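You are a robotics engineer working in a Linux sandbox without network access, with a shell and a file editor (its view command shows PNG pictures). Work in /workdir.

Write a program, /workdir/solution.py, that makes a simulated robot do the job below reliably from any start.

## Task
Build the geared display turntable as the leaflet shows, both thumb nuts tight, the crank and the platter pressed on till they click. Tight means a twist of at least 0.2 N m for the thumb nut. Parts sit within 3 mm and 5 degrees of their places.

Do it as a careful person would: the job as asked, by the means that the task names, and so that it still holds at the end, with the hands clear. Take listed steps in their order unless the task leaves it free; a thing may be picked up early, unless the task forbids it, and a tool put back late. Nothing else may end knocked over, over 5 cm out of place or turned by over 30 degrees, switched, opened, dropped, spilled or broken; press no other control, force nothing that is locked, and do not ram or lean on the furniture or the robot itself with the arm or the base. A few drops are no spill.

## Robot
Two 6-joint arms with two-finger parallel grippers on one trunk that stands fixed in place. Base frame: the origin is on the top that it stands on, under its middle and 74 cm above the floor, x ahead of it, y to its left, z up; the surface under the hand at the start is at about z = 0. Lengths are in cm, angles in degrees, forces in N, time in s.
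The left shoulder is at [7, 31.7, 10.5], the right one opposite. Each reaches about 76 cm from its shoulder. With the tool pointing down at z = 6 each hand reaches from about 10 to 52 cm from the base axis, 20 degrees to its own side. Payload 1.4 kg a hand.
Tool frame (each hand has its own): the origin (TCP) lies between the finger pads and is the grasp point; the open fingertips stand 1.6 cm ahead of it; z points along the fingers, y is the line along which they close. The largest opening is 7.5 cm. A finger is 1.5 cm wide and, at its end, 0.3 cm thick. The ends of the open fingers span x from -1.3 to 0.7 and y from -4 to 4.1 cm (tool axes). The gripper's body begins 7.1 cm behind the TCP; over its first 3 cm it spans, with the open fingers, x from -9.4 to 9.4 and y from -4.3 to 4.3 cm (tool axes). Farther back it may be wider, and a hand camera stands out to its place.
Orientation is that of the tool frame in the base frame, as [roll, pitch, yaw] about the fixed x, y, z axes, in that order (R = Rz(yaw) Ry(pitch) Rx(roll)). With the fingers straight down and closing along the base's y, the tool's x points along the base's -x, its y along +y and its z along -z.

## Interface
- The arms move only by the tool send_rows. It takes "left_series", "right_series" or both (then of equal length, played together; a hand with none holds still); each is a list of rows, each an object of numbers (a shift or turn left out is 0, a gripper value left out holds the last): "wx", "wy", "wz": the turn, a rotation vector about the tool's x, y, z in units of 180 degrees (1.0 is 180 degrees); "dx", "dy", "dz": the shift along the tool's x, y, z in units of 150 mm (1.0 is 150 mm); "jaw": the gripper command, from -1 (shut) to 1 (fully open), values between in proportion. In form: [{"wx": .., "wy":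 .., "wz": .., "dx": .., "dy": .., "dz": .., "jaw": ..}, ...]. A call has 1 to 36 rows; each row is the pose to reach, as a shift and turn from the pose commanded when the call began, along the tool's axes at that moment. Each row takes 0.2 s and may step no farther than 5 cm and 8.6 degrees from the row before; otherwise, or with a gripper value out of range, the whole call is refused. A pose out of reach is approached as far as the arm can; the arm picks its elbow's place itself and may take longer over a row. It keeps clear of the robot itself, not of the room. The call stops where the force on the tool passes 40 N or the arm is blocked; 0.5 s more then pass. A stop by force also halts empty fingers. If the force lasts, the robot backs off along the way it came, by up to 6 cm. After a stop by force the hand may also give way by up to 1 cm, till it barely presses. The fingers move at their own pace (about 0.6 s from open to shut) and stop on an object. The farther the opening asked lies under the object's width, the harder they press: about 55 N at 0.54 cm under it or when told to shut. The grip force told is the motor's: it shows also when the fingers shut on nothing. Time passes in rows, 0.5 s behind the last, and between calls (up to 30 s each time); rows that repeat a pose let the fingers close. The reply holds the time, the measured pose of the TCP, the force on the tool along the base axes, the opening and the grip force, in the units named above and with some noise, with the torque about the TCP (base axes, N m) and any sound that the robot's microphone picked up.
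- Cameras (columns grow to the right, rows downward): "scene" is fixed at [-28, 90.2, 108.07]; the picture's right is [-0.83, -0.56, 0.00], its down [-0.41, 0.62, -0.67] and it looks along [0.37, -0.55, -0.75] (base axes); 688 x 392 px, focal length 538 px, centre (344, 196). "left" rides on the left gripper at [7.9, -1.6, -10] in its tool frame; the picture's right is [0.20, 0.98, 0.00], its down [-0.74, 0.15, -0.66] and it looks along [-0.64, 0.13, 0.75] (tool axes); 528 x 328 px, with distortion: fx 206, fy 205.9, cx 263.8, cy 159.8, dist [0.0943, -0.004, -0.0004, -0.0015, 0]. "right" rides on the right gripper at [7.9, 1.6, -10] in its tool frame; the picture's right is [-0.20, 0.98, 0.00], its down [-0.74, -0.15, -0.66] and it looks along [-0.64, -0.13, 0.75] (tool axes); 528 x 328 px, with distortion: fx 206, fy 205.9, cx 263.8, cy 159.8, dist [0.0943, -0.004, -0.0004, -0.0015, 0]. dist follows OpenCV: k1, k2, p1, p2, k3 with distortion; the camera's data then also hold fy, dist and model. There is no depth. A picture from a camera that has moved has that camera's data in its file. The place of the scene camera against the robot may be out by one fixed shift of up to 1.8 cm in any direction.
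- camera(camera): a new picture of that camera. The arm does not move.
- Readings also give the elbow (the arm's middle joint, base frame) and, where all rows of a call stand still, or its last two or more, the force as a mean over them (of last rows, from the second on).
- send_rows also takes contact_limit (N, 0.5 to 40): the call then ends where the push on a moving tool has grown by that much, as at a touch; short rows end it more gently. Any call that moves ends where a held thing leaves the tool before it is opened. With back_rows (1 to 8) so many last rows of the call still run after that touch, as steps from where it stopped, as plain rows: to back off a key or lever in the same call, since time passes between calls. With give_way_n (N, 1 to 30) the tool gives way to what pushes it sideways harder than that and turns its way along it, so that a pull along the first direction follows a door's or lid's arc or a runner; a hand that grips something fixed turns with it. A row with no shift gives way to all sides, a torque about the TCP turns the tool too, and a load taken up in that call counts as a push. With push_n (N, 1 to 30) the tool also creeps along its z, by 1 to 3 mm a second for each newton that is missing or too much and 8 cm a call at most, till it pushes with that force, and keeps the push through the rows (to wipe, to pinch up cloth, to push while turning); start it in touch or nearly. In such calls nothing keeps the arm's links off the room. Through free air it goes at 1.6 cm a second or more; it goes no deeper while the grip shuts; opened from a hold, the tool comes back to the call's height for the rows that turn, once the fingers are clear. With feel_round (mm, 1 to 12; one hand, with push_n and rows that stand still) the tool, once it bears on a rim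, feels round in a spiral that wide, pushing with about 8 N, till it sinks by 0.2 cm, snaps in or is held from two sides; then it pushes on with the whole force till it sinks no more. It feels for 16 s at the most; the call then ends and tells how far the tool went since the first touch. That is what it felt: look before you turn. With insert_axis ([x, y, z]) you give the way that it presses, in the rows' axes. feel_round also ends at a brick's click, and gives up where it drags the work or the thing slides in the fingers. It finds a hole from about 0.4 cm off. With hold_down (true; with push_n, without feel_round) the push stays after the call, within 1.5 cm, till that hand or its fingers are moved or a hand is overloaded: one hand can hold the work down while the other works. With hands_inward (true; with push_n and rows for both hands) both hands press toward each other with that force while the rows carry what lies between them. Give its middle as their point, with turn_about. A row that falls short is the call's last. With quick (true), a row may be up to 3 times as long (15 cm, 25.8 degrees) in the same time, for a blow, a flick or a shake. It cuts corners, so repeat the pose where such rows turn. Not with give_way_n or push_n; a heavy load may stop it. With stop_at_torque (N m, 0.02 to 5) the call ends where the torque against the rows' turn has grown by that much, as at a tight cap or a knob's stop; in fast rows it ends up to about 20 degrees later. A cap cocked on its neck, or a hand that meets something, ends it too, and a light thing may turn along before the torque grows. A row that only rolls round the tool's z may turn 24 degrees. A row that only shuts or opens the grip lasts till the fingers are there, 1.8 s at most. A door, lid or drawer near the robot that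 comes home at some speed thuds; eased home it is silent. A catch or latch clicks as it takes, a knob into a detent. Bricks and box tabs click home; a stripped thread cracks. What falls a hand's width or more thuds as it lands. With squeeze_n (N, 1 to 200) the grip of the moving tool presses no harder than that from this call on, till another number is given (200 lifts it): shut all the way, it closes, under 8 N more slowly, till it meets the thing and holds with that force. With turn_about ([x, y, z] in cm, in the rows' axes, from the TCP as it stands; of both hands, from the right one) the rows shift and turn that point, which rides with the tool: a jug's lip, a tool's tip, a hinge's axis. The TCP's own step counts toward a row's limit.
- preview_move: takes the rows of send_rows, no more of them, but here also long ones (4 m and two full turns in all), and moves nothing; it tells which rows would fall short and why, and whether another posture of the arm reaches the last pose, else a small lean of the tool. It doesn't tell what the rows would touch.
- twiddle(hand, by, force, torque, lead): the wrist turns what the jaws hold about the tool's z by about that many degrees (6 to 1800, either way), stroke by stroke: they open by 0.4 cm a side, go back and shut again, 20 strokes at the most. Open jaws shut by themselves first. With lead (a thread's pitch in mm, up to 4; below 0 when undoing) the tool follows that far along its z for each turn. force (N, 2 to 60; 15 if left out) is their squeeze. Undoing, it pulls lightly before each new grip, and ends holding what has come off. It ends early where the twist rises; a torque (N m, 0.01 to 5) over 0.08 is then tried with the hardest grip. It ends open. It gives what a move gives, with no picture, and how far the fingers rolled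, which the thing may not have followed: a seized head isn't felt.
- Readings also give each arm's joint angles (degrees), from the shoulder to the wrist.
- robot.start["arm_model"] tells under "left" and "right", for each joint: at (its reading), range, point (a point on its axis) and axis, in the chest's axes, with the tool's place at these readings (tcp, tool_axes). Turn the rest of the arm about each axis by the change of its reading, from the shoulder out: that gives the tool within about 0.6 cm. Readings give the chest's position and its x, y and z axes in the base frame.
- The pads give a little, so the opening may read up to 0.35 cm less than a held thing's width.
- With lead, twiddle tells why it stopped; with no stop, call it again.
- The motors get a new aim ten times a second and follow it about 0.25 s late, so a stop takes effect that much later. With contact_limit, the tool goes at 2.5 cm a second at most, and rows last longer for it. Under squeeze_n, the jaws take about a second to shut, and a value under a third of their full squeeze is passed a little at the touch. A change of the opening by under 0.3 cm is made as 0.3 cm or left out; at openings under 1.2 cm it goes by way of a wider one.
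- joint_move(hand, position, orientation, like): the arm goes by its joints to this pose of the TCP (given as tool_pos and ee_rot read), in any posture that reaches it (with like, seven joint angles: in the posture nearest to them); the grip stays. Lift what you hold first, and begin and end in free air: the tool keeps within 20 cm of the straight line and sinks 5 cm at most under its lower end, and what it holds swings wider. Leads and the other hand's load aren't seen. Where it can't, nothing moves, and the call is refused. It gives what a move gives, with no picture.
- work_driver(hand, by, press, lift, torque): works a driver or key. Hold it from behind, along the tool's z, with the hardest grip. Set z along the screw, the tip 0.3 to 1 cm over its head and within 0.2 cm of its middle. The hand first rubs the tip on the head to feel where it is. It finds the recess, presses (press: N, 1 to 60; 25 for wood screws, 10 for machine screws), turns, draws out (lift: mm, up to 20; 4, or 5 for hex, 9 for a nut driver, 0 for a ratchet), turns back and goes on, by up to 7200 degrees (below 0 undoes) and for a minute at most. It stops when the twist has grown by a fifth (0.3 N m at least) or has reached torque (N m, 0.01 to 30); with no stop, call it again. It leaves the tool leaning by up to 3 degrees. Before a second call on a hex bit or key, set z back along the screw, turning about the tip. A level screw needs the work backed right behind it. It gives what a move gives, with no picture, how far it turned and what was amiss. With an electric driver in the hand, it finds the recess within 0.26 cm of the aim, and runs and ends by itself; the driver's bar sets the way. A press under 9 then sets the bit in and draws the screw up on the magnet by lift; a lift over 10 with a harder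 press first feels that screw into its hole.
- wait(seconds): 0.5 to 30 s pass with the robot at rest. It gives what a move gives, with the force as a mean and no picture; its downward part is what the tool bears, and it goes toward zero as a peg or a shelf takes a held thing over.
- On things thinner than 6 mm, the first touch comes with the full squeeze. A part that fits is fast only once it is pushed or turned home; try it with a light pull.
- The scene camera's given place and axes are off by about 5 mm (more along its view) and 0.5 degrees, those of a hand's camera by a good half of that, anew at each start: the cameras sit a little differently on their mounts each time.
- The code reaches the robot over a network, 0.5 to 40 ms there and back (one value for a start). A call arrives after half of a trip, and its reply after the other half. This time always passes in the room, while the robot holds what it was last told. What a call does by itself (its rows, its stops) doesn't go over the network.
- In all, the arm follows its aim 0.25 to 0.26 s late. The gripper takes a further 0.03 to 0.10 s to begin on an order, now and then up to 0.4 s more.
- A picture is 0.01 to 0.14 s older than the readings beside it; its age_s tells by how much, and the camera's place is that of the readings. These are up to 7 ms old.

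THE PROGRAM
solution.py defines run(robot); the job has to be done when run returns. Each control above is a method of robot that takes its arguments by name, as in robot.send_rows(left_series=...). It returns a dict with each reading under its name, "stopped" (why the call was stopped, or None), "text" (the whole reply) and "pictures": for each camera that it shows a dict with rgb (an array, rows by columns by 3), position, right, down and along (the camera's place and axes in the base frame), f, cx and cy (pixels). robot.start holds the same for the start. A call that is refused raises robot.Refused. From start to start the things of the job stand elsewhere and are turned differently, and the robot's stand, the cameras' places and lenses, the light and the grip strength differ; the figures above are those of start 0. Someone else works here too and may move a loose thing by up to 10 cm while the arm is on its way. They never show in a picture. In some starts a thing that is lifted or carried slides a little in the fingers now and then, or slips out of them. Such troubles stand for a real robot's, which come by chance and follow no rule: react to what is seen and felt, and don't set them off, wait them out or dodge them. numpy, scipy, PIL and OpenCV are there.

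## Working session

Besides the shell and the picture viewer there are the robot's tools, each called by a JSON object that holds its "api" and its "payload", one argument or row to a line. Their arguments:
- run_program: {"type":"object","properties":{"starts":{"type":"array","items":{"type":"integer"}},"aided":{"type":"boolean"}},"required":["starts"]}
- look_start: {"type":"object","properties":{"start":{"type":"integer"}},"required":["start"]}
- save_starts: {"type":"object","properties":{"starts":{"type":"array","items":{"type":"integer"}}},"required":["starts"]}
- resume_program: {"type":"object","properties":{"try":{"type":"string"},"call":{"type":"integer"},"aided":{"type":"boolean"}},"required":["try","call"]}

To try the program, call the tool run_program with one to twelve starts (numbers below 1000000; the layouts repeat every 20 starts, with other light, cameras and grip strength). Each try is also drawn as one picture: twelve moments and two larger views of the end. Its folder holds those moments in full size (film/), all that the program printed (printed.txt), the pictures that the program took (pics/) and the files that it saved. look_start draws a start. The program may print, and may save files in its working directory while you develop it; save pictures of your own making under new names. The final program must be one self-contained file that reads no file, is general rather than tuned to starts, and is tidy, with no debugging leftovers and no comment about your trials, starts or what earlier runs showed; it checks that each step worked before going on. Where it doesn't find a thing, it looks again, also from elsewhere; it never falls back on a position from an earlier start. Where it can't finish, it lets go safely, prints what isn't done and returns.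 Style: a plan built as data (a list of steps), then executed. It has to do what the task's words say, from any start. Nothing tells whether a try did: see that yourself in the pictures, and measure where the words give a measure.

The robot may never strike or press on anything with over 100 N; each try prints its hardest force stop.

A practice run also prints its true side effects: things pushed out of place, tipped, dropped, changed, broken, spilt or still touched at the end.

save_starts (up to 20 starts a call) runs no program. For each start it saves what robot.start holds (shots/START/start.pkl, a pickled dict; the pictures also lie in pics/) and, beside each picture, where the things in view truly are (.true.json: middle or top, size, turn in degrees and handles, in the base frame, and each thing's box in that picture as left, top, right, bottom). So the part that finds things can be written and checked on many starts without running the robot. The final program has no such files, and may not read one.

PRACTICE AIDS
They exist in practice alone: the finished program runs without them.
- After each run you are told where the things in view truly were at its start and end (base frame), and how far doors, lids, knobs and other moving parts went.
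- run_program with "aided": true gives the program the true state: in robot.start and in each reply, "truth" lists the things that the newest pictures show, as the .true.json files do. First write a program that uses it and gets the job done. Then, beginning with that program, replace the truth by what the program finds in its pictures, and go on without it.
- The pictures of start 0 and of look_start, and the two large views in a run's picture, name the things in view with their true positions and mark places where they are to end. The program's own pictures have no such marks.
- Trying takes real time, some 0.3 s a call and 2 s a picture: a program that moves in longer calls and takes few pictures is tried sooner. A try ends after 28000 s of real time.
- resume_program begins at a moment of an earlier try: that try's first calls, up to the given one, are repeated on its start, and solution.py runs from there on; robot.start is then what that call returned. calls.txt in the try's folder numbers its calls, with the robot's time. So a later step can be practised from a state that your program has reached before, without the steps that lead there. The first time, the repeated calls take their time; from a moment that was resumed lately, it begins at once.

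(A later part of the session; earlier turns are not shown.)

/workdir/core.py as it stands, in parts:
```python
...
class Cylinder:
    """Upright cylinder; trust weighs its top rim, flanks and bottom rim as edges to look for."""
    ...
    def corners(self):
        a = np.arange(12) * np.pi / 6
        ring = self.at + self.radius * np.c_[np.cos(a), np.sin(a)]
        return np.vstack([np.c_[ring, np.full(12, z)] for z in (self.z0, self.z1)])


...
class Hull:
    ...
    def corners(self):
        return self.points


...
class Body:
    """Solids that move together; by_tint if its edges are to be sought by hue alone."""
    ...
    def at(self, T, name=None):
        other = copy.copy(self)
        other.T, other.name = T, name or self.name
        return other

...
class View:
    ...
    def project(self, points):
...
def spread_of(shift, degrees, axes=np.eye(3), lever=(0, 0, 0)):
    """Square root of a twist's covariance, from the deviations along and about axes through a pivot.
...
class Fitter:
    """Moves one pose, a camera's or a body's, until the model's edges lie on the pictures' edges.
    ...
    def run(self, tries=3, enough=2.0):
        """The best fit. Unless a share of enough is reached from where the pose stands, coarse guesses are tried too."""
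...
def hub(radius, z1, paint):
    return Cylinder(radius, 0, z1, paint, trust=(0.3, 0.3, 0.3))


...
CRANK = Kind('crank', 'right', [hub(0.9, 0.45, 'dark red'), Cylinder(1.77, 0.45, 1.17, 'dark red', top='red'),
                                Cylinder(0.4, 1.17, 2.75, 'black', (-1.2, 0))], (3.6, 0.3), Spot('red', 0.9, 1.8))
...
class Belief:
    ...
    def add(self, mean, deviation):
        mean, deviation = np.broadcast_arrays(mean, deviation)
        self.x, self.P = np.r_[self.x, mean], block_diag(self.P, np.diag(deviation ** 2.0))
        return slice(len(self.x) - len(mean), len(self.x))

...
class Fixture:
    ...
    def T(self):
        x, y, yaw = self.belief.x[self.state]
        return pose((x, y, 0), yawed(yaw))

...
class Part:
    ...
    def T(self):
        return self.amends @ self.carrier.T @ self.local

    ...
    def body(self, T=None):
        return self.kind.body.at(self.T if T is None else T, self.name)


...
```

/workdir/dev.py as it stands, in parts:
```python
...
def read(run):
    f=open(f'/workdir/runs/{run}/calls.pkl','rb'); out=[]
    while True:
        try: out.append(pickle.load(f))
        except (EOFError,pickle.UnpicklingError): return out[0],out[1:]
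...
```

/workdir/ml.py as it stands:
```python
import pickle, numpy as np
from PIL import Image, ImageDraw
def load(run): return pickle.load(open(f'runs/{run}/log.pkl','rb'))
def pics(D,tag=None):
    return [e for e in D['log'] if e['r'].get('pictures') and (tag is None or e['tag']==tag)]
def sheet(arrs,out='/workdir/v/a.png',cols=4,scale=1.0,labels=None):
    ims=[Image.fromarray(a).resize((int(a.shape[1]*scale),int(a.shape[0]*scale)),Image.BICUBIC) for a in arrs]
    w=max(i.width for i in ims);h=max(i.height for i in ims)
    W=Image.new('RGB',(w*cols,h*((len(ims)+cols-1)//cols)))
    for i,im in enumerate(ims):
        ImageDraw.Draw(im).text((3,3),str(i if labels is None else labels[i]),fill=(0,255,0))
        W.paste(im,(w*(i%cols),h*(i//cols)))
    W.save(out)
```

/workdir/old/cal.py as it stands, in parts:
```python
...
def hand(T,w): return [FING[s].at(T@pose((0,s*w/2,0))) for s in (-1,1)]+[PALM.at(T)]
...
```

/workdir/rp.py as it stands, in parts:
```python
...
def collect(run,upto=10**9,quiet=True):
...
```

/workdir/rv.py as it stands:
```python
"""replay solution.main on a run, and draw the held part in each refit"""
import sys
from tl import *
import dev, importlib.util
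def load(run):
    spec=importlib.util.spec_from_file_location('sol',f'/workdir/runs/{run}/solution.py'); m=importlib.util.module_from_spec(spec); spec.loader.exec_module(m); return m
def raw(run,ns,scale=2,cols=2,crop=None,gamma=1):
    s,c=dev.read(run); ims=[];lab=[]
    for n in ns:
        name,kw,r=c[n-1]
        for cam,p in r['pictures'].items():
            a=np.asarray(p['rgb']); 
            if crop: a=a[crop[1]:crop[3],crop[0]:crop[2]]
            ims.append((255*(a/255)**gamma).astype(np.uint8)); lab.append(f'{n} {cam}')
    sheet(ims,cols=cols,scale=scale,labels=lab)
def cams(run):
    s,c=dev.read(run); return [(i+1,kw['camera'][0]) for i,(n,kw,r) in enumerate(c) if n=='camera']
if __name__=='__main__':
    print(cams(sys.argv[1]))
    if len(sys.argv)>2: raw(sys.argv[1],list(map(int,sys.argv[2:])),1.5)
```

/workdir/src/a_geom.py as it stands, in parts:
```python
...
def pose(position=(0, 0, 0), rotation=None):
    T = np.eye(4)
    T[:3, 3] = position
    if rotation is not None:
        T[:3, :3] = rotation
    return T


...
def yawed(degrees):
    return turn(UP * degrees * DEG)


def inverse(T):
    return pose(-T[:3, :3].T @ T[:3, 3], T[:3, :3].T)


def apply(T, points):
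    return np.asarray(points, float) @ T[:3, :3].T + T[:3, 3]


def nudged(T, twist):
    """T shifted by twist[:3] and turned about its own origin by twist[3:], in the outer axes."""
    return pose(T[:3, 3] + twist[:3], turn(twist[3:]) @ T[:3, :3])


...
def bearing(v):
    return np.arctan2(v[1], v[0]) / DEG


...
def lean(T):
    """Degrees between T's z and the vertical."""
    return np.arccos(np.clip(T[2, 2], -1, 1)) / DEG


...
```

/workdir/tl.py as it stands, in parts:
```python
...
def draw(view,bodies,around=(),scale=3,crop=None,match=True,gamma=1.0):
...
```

View /workdir/v/a.png

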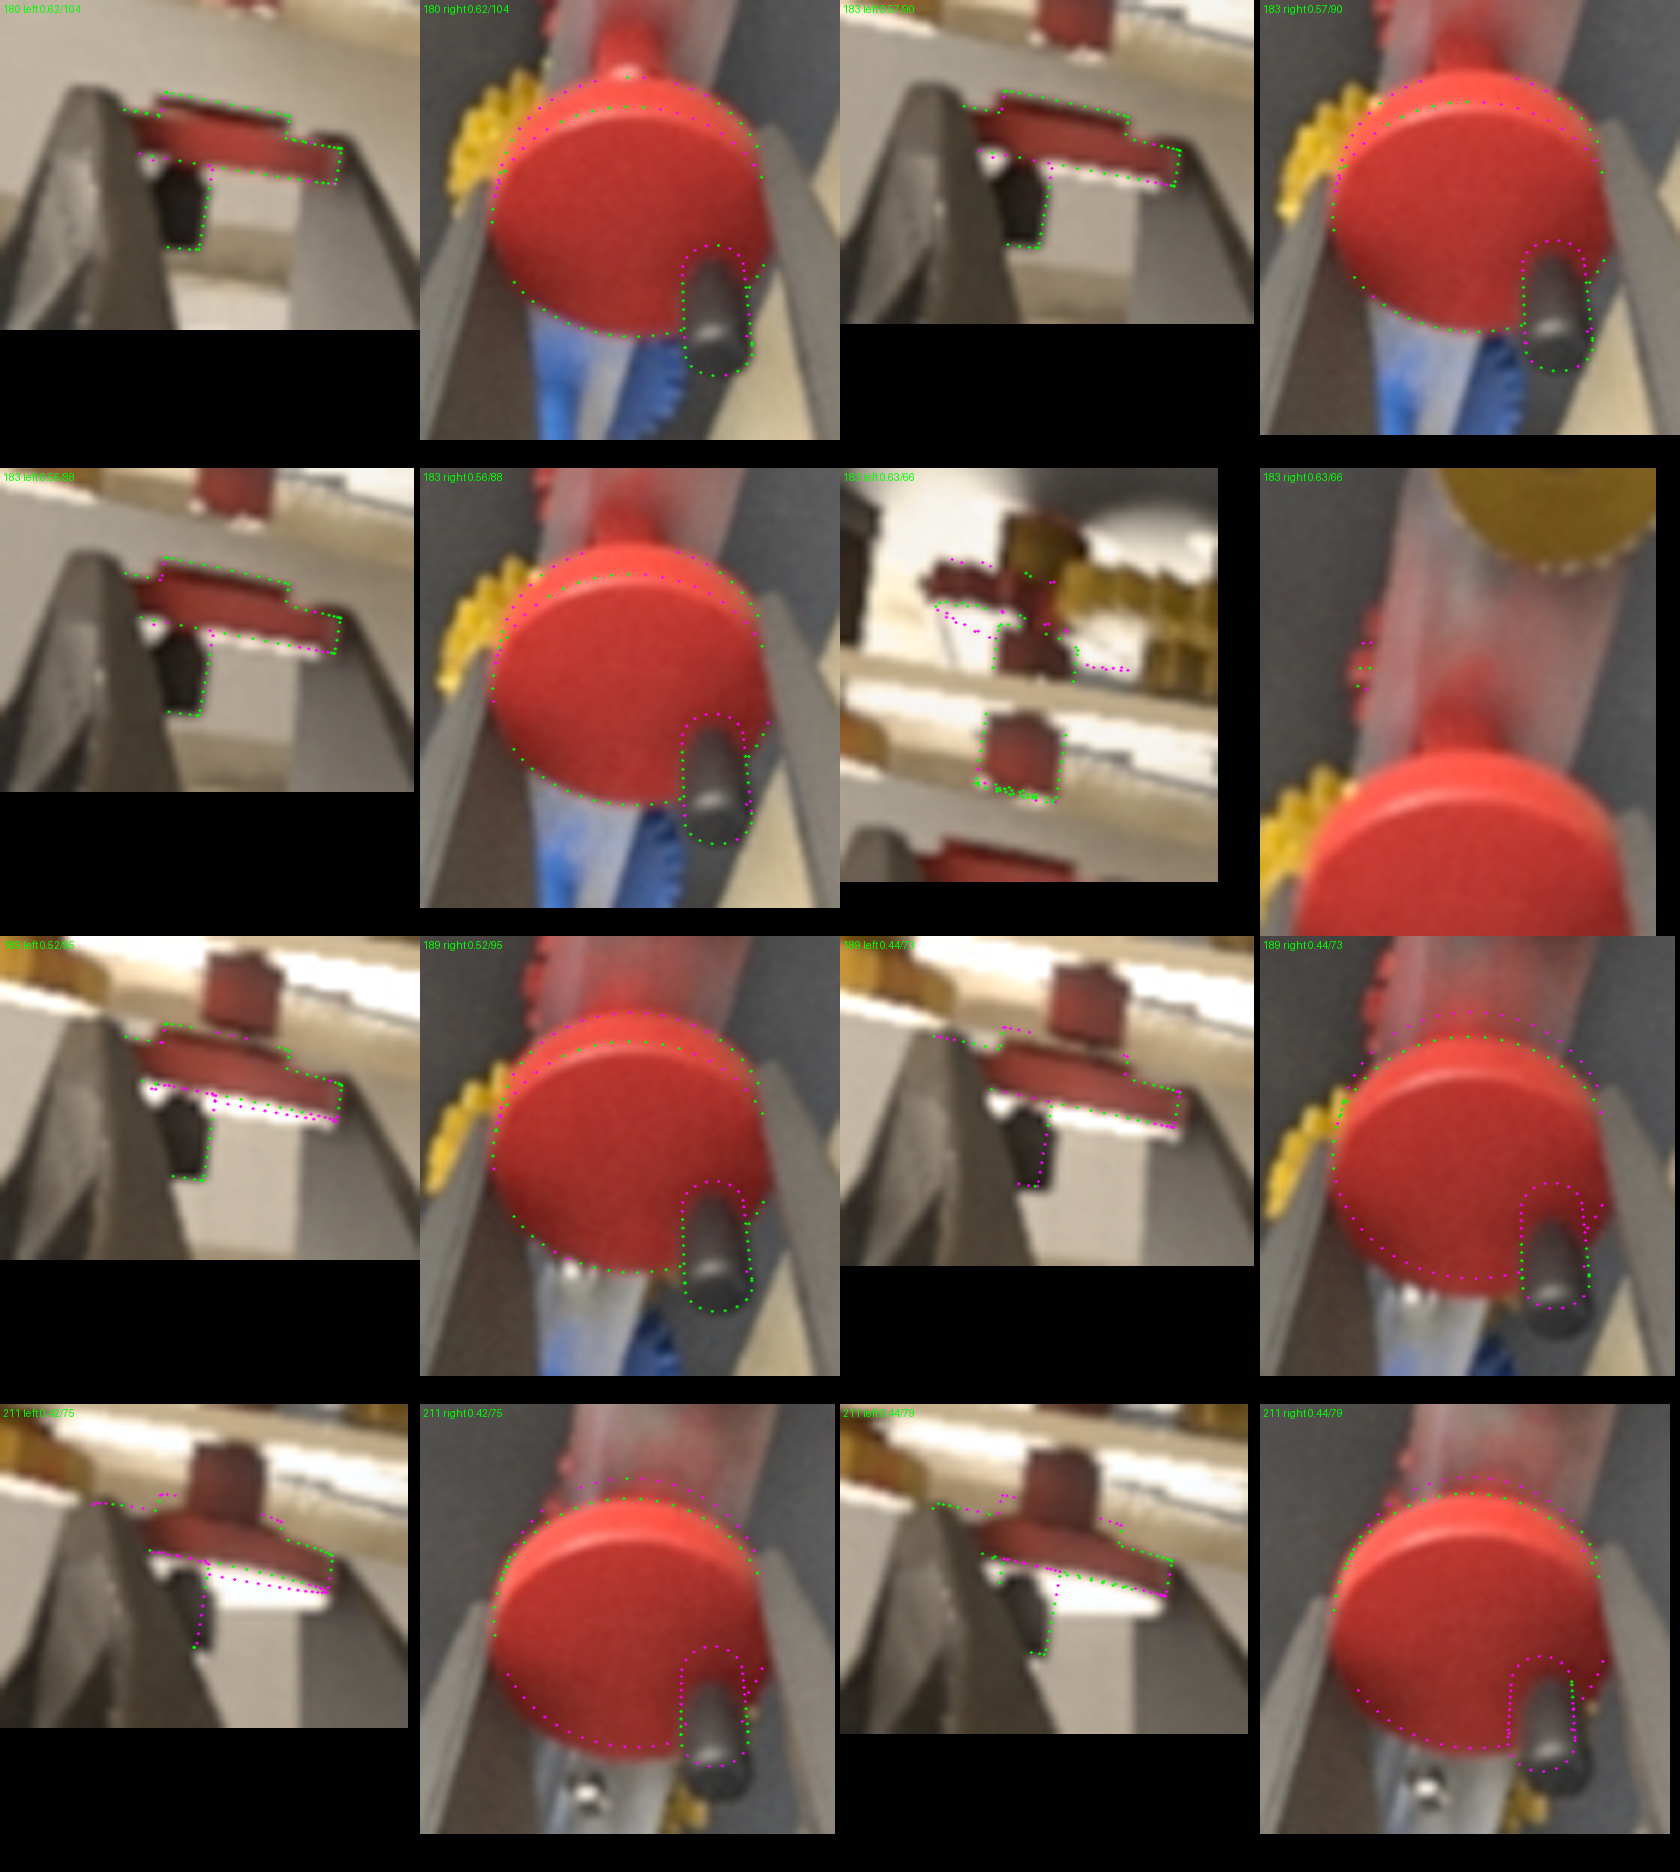

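```bash
cd /workdir && python - <<'EOF'
import dev,numpy as np
s,c=dev.read('025_start27')
for n in range(183,216):
    name,kw,r=c[n-1]
    if name=='send_rows':
        print(n,r['right_tool_pos'],r['right_joint angles'],r['right_force'],[l[:200] for l in r['text'].split('\n') if 'reach' in l or 'short' in l or 'allow' in l], np.round(list(kw['right_series'][-1].values()),4))
print(c[212][2]['text'][:400])
EOF
```

```text
184 [20.25, 0.23, 7.99] [64.3, 22.6, 0.0, 87.4, 68.5, 89.5, 2.0] [-2.1, -2.3, -0.7] ["right joints allow a turn about the tool's z of: [120.0, -120.0]"] [ 0.   -0.01  0.01 -0.    0.01 -0.  ]
185 [20.45, 0.37, 8.05] [64.0, 22.5, 0.0, 87.4, 68.1, 89.5, 2.1] [0.6, 1.5, -0.1] ["right joints allow a turn about the tool's z of: [120.0, -120.0]"] [-0.02  0.01 -0.06 -0.   -0.02  0.01]
186 [20.27, 0.36, 7.99] [64.0, 22.5, 0.0, 87.5, 68.2, 88.9, 2.0] [-1.0, 0.3, -0.4] ["right joints allow a turn about the tool's z of: [120.0, -120.0]"] [ 0.02  0.01  0.04 -0.01  0.01 -0.  ]
187 [20.32, 0.4, 7.98] [64.0, 22.5, 0.0, 87.5, 68.0, 88.9, 2.0] [-0.3, -0.1, -0.6] ["right joints allow a turn about the tool's z of: [120.0, -120.0]"] [-0.01 -0.01  0.01  0.   -0.   -0.  ]
190 [20.41, 0.33, 8.07] [64.0, 25.9, 0.0, 83.1, 72.6, 89.3, 2.0] [-2.0, -3.4, -1.1] ["right joints allow a turn about the tool's z of: [120.0, -120.0]"] [ 0.   -0.02  0.01  0.01  0.03  0.  ]
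191 [20.53, 0.43, 8.14] [64.0, 25.8, 0.0, 83.0, 72.4, 89.5, 2.0] [0.0, -0.3, -1.1] ["right joints allow a turn about the tool's z of: [120.0, -120.0]"] [-0.02 -0.01 -0.07 -0.   -0.02 -0.  ]
192 [20.64, 0.7, 8.04] [64.0, 25.8, 0.0, 83.0, 71.6, 89.4, 2.0] [0.2, 2.1, 0.1] ["right joints allow a turn about the tool's z of: [120.0, -120.0]"] [ 0.    0.01  0.05 -0.    0.01  0.  ]
193 [20.54, 0.59, 8.06] [64.0, 25.8, 0.0, 83.0, 72.0, 89.4, 1.9] [0.2, 1.1, 0.7] ["right joints allow a turn about the tool's z of: [120.0, -120.0]"] [ 0.03 -0.   -0.   -0.    0.01 -0.  ]
194 [20.56, 0.57, 8.06] [64.0, 25.8, 0.0, 83.0, 72.0, 89.3, 1.3] [0.2, 0.1, 0.0] ["right joints allow a turn about the tool's z of: [120.0, -120.0]"] [-0.02 -0.    0.   -0.   -0.   -0.  ]
197 [20.39, 0.33, 8.08] [64.2, 27.7, 0.0, 80.8, 75.0, 89.5, 1.3] [-2.1, -4.3, -1.8] ["right joints allow a turn about the tool's z of: [120.0, -120.0]"] [0.01 0.01 0.02 0.   0.02 0.01]
198 [20.47, 0.35, 8.18] [64.1, 27.6, 0.0, 80.7, 75.0, 89.5, 1.3] [0.3, 0.7, -1.0] ["right joints allow a turn about the tool's z of: [120.0, -120.0]"] [-0.01 -0.01 -0.07 -0.   -0.02 -0.  ]
199 [20.44, 0.39, 8.13] [64.1, 27.6, 0.0, 80.7, 74.9, 89.4, 1.7] [-0.4, -0.6, -0.9] ["right joints allow a turn about the tool's z of: [120.0, -120.0]"] [-0.    0.    0.05  0.    0.01  0.01]
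200 [20.46, 0.44, 8.1] [64.1, 27.6, 0.0, 80.7, 74.7, 89.4, 1.8] [-1.1, -1.6, -0.6] ["right joints allow a turn about the tool's z of: [120.0, -120.0]"] [-0.  0.  0. -0. -0. -0.]
203 [20.38, 0.37, 8.14] [64.2, 29.9, 0.0, 77.9, 77.8, 89.5, 1.9] [-1.8, -4.1, -1.1] ["right joints allow a turn about the tool's z of: [120.0, -120.0]"] [ 0.02  0.    0.01  0.01  0.02 -0.  ]
204 [20.46, 0.49, 8.13] [64.1, 29.8, 0.0, 77.9, 77.5, 89.5, 1.9] [-0.2, 0.1, -0.4] ["right joints allow a turn about the tool's z of: [120.0, -120.0]"] [-0.01 -0.   -0.02 -0.   -0.01  0.  ]
205 [20.4, 0.39, 8.18] [64.1, 29.8, 0.0, 77.8, 77.8, 89.5, 2.4] [-0.4, 0.5, -0.3] ["right joints allow a turn about the tool's z of: [120.0, -120.0]"] [ 0.03 -0.   -0.01  0.    0.01  0.  ]
206 [20.41, 0.37, 7.92] [64.0, 30.2, 0.0, 77.9, 77.7, 89.4, 2.4] [-1.8, -1.2, 0.4] ["right joints allow a turn about the tool's z of: [120.0, 0.0]"] [-0.01 -0.    0.07  0.    0.01 -0.  ]
207 [20.43, 0.3, 7.56] [63.9, 30.9, 0.0, 78.0, 77.7, 89.4, 2.4] [-0.7, -3.6, 0.9] ["right joints allow a turn about the tool's z of: [120.0, 0.0]"] [-0.   -0.    0.02  0.    0.    0.  ]
208 [20.41, 0.31, 7.56] [63.9, 30.9, 0.0, 78.0, 77.7, 89.4, 2.4] [-0.7, -2.3, -0.6] ["right joints allow a turn about the tool's z of: [120.0, 0.0]"] [-0.   -0.    0.01  0.    0.    0.  ]
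209 [20.41, 0.31, 7.56] [63.9, 30.9, 0.0, 78.0, 77.7, 89.4, 2.4] [-0.5, -1.6, -0.6] ['right hand out of reach, approached as far as the arm can: row 2 (row 2: the arm would meet the other arm; short by 0.4 cm and 0.0 degrees)', "right joints allow a turn about the tool's z of: [120.0, 0.0]"] [-0.01 -0.    0.02  0.   -0.   -0.  ]
212 [20.43, 0.31, 7.56] [63.9, 30.9, 0.0, 77.9, 77.7, 89.4, 2.4] [0.0, -1.7, -0.2] ["right joints allow a turn about the tool's z of: [120.0, 0.0]"] [ 0.01 -0.   -0.01 -0.    0.    0.  ]
213 [20.43, 0.31, 7.55] [63.9, 30.9, 0.0, 77.9, 77.7, 89.4, 2.4] [-0.2, 0.1, -0.2] ['right hand out of reach, approached as far as the arm can: row 2 (row 2: the arm would meet the other arm; short by 0.4 cm and 0.0 degrees)', "right joints allow a turn about the tool's z of: [120.0, 0.0]"] [-0.01 -0.    0.03  0.    0.   -0.  ]
214 [20.48, 0.31, 7.63] [63.9, 30.8, 0.0, 77.9, 77.8, 89.4, 2.4] [1.5, 0.9, -0.5] ["right joints allow a turn about the tool's z of: [120.0, -120.0]"] [ 0.01 -0.   -0.08 -0.   -0.01  0.  ]
clock: 1821.0
left_tool_pos: [29.34, 18.57, 8.37]
left_ee_rot: [-176.3, 50.3, 118.9]
left_force: [-0.6, -0.4, 0.5]
left_ft_torque: [0.03, 0.05, 0.03]
left_grip_width: 7.49
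left_grasp_force: 0.0
left_joint angles: [6.4, -24.2, 0.0, 141.5, 31.0, 48.4, -44.2]
left_elbow: [-2.69, 31.0, 34.6]
right_tool_pos: [20.43, 0.31, 7.55]
right_ee_rot: [179.6, -6.6, -118.5]
right_force: [-0.2, 0.1, -0.2]
right_ft
```

```bash
cd /workdir && cat > t27.py <<'EOF'
from rp import *
import pickle
L=collect('025_start27')
keep=[dict(n=e['n'],views=e['views'],T=e['fit'].T,slip=e['fit'].slip,base=e['base'],name=e['part'].name,around=e['around']) for e in L if e['part'].name in('crank','platter')]
for e in keep:
    for v in e['views']: v.side=v.hand.side if hasattr(v.hand,'side') else v.side; v.hand=None; v.anchor=None; v.slopes={}
pickle.dump(keep,open('v/crank.pkl','wb'))
ims=[];lab=[]
for e in keep:
    if e['n'] in (166,168,170,180,221) :
        for v in e['views']:
            b=CRANK.body.at(e['T']); p=v.project(apply(b.T,np.vstack([s.corners() for s in b.solids])))
            lo=np.maximum(p.min(0)-8,0).astype(int); hi=np.minimum(p.max(0)+8,v.size).astype(int)
            sc=int(500/(hi-lo).max())
            ims.append(cv2.resize((255*(v.rgb[lo[1]:hi[1],lo[0]:hi[0]].clip(0,255)/255)**.8).astype(np.uint8),None,fx=sc,fy=sc,interpolation=cv2.INTER_CUBIC)); lab.append(f"{e['n']} x{sc}")
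sheet(ims,cols=4,labels=lab,scale=.8)
EOF
python t27.py
```

```text
(no output)
```

View /workdir/v/a.png

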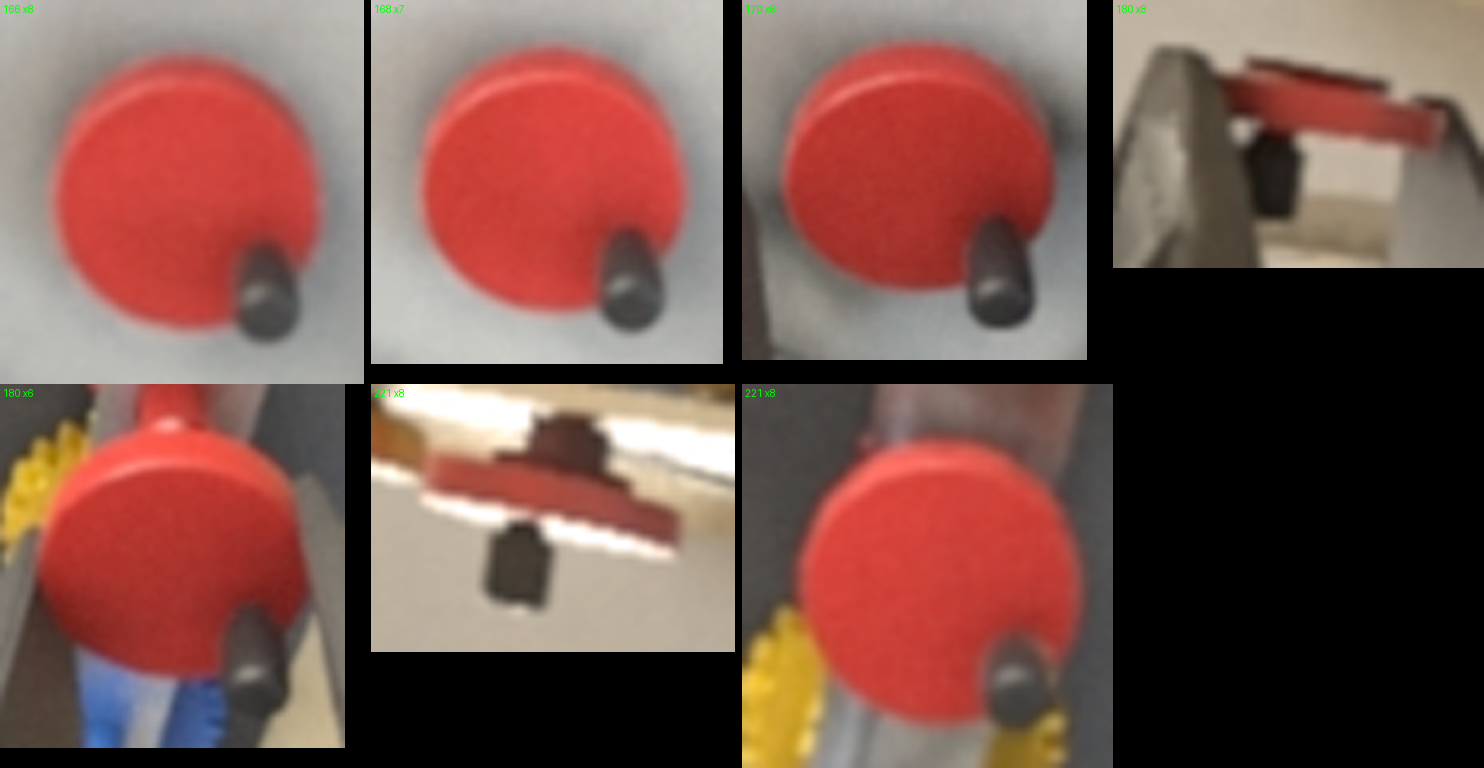

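```bash
cd /workdir && cat > t28.py <<'EOF'
from tl import *
import pickle
K=pickle.load(open('v/crank.pkl','rb'))
seen=set(); E=[]
for e in K:
    if e['n'] in (166,168,170,180,183,221) and e['n'] not in seen: seen.add(e['n']); E.append(e)
def body(p):
    return Body('crank',[hub(p['hr'],p['z0'],'dark red'),Cylinder(p['r'],p['z0'],p['z1'],'red'),Cylinder(p['kr'],p['z1']+p['kg'],p['kt'],'black',(-p['kx'],0))])
def lev(T): return pose(T[:3,3],yawed(bearing(T[:3,0])))
def score(p,show=False):
    tot=0; ims=[];lab=[]
    for e in E:
        b=body(p).at(lev(e['T']))
        two=len(e['views'])==2
        root=spread_of((.1,.1,.15 if two else .03),(.3,.3,4))
        if not two: b.T=b.T.copy(); b.T[2,3]=.5
        fit=Fitter(e['views'],e['around'],root,body=b,slip=spread_of(.1,.3) if two else None).run(0)
        tot+=fit.share
        if show:
            print(e['n'],round(fit.share,2),round(fit.found),(inverse(e['base'])@fit.T)[:3,3],lean(fit.T),fit.slip[:3])
            for v in e['views']:
                bb=b.at(fit.T if v is e['views'][-1] else nudged(fit.T,fit.slip)); ims.append(draw(v,[bb],e['around'],7,'auto',gamma=.8)); lab.append(str(e['n']))
    if show: sheet(ims,cols=5,labels=lab,scale=.8)
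    return tot/len(E)
p=dict(hr=1.05,r=1.78,z0=.45,z1=1.17,kr=.4,kg=0.0,kt=2.75,kx=1.2)
best=score(p); print(best)
for it in range(2):
  for k in p:
    for d in ((.06,-.06) if it==0 else (.025,-.025)):
        while True:
            q=dict(p); q[k]+=d; s=score(q)
            if s>best+1e-3: p,best=q,s
            else: break
  print({k:round(v,3) for k,v in p.items()},best)
score(p,True)
EOF
time python t28.py
```

```text
0.7337149086561799
{'hr': 0.93, 'r': 1.78, 'z0': 0.33, 'z1': 1.23, 'kr': 0.4, 'kg': 0.3, 'kt': 2.75, 'kx': 1.2} 0.8114263804257834
{'hr': 0.93, 'r': 1.78, 'z0': 0.355, 'z1': 1.205, 'kr': 0.4, 'kg': 0.3, 'kt': 2.75, 'kx': 1.2} 0.8205557686099247
166 0.92 95 [ -3.31 -19.79   0.49] 0.014170339811011642 [0. 0. 0.]
168 0.93 94 [ -3.33 -19.77   0.5 ] 0.018582835655177685 [0. 0. 0.]
170 0.84 83 [ -3.33 -19.78   0.5 ] 0.04323613778227485 [0. 0. 0.]
180 0.73 118 [-4.52 -0.02  8.04] 0.012764056210157136 [ 0.03 -0.   -0.01]
183 0.71 121 [-4.46  0.03  7.2 ] 0.04142435412470105 [ 0.03 -0.    0.  ]
221 0.79 170 [-4.54 -0.06  5.41] 0.036153487877954325 [-0.03 -0.01  0.03]
real	0m28.430s
user	0m26.973s
sys	0m1.423s
```

View /workdir/v/a.png

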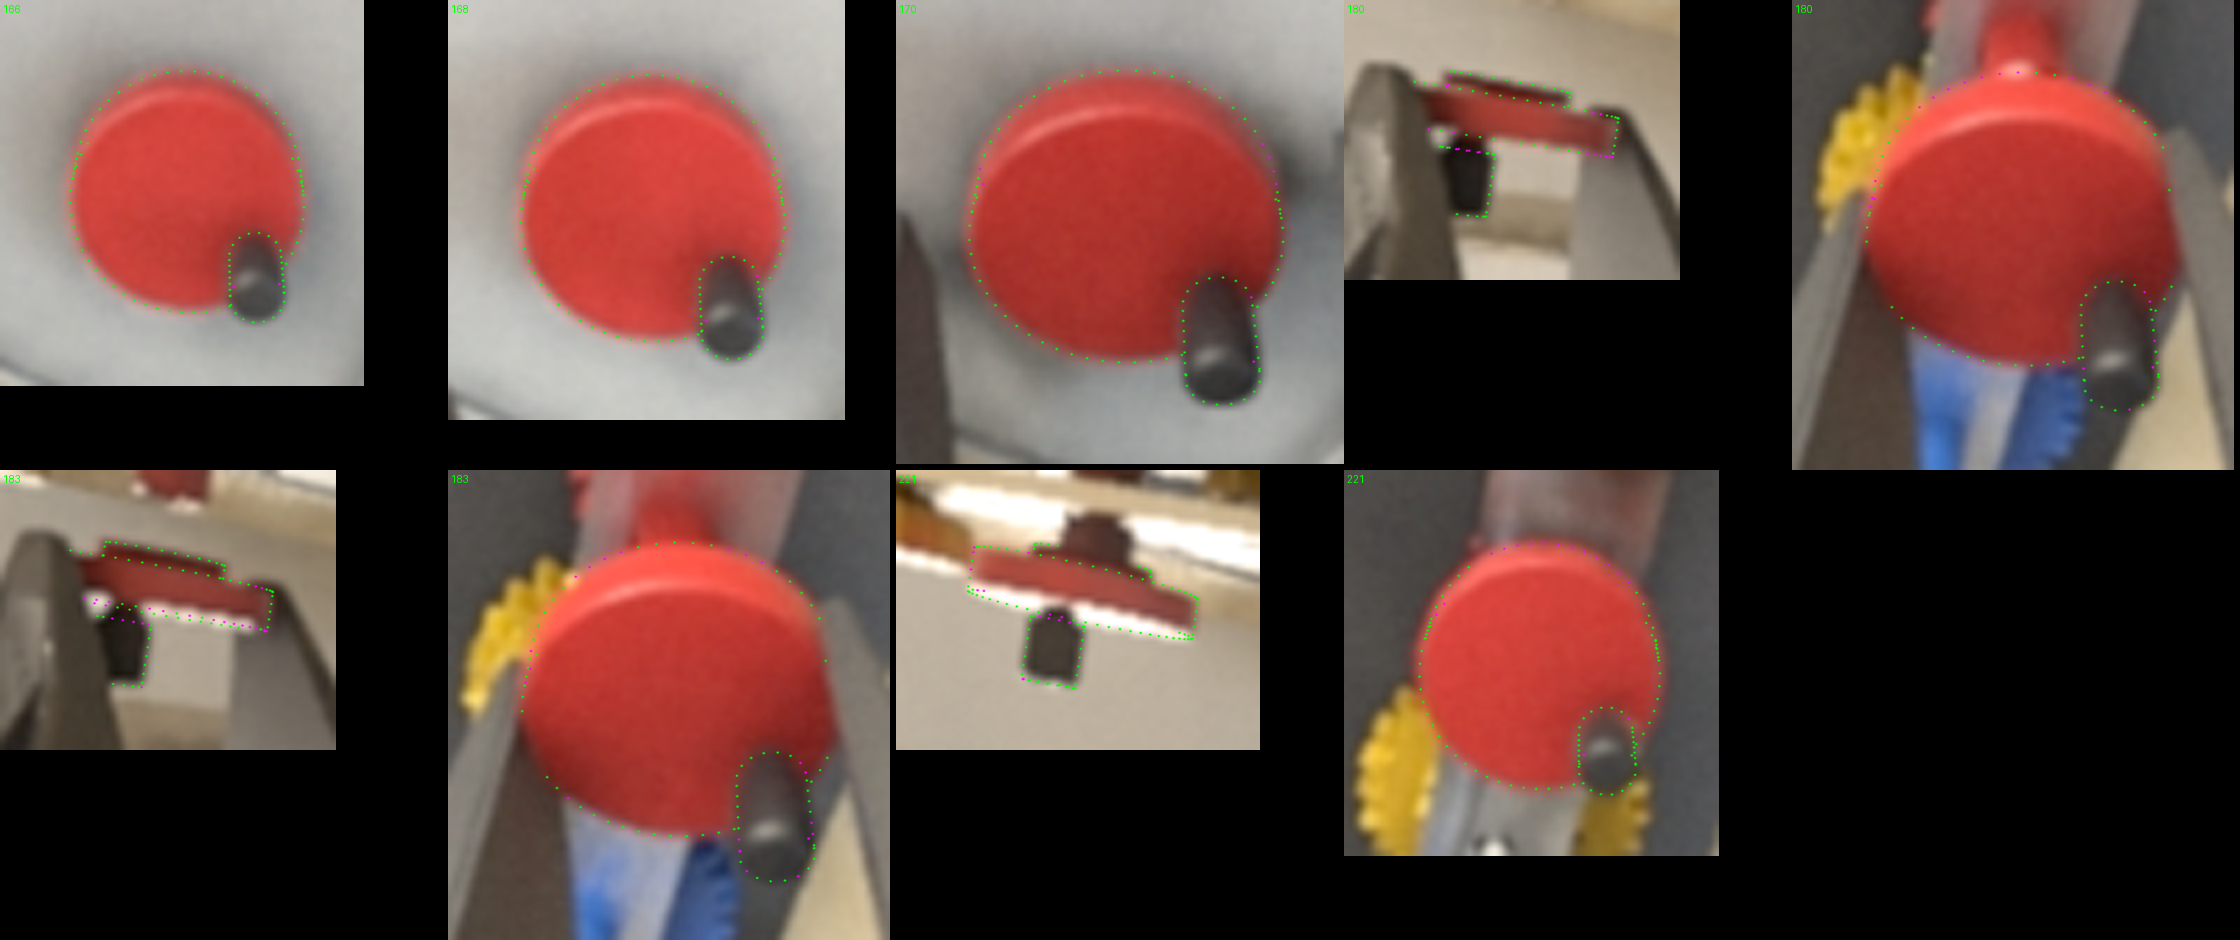

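```bash
cd /workdir && df -h . | tail -1 && du -sh runs runs/016_start27 runs/016_start27/* | head -20; nproc; free -m | head -2
```

```text
/dev/vda        252G  4.4G   77G   6% /
1.2G	runs
2
               total        used        free      shared  buff/cache   available
Mem:            3984         330        3296          13         580        3653
```

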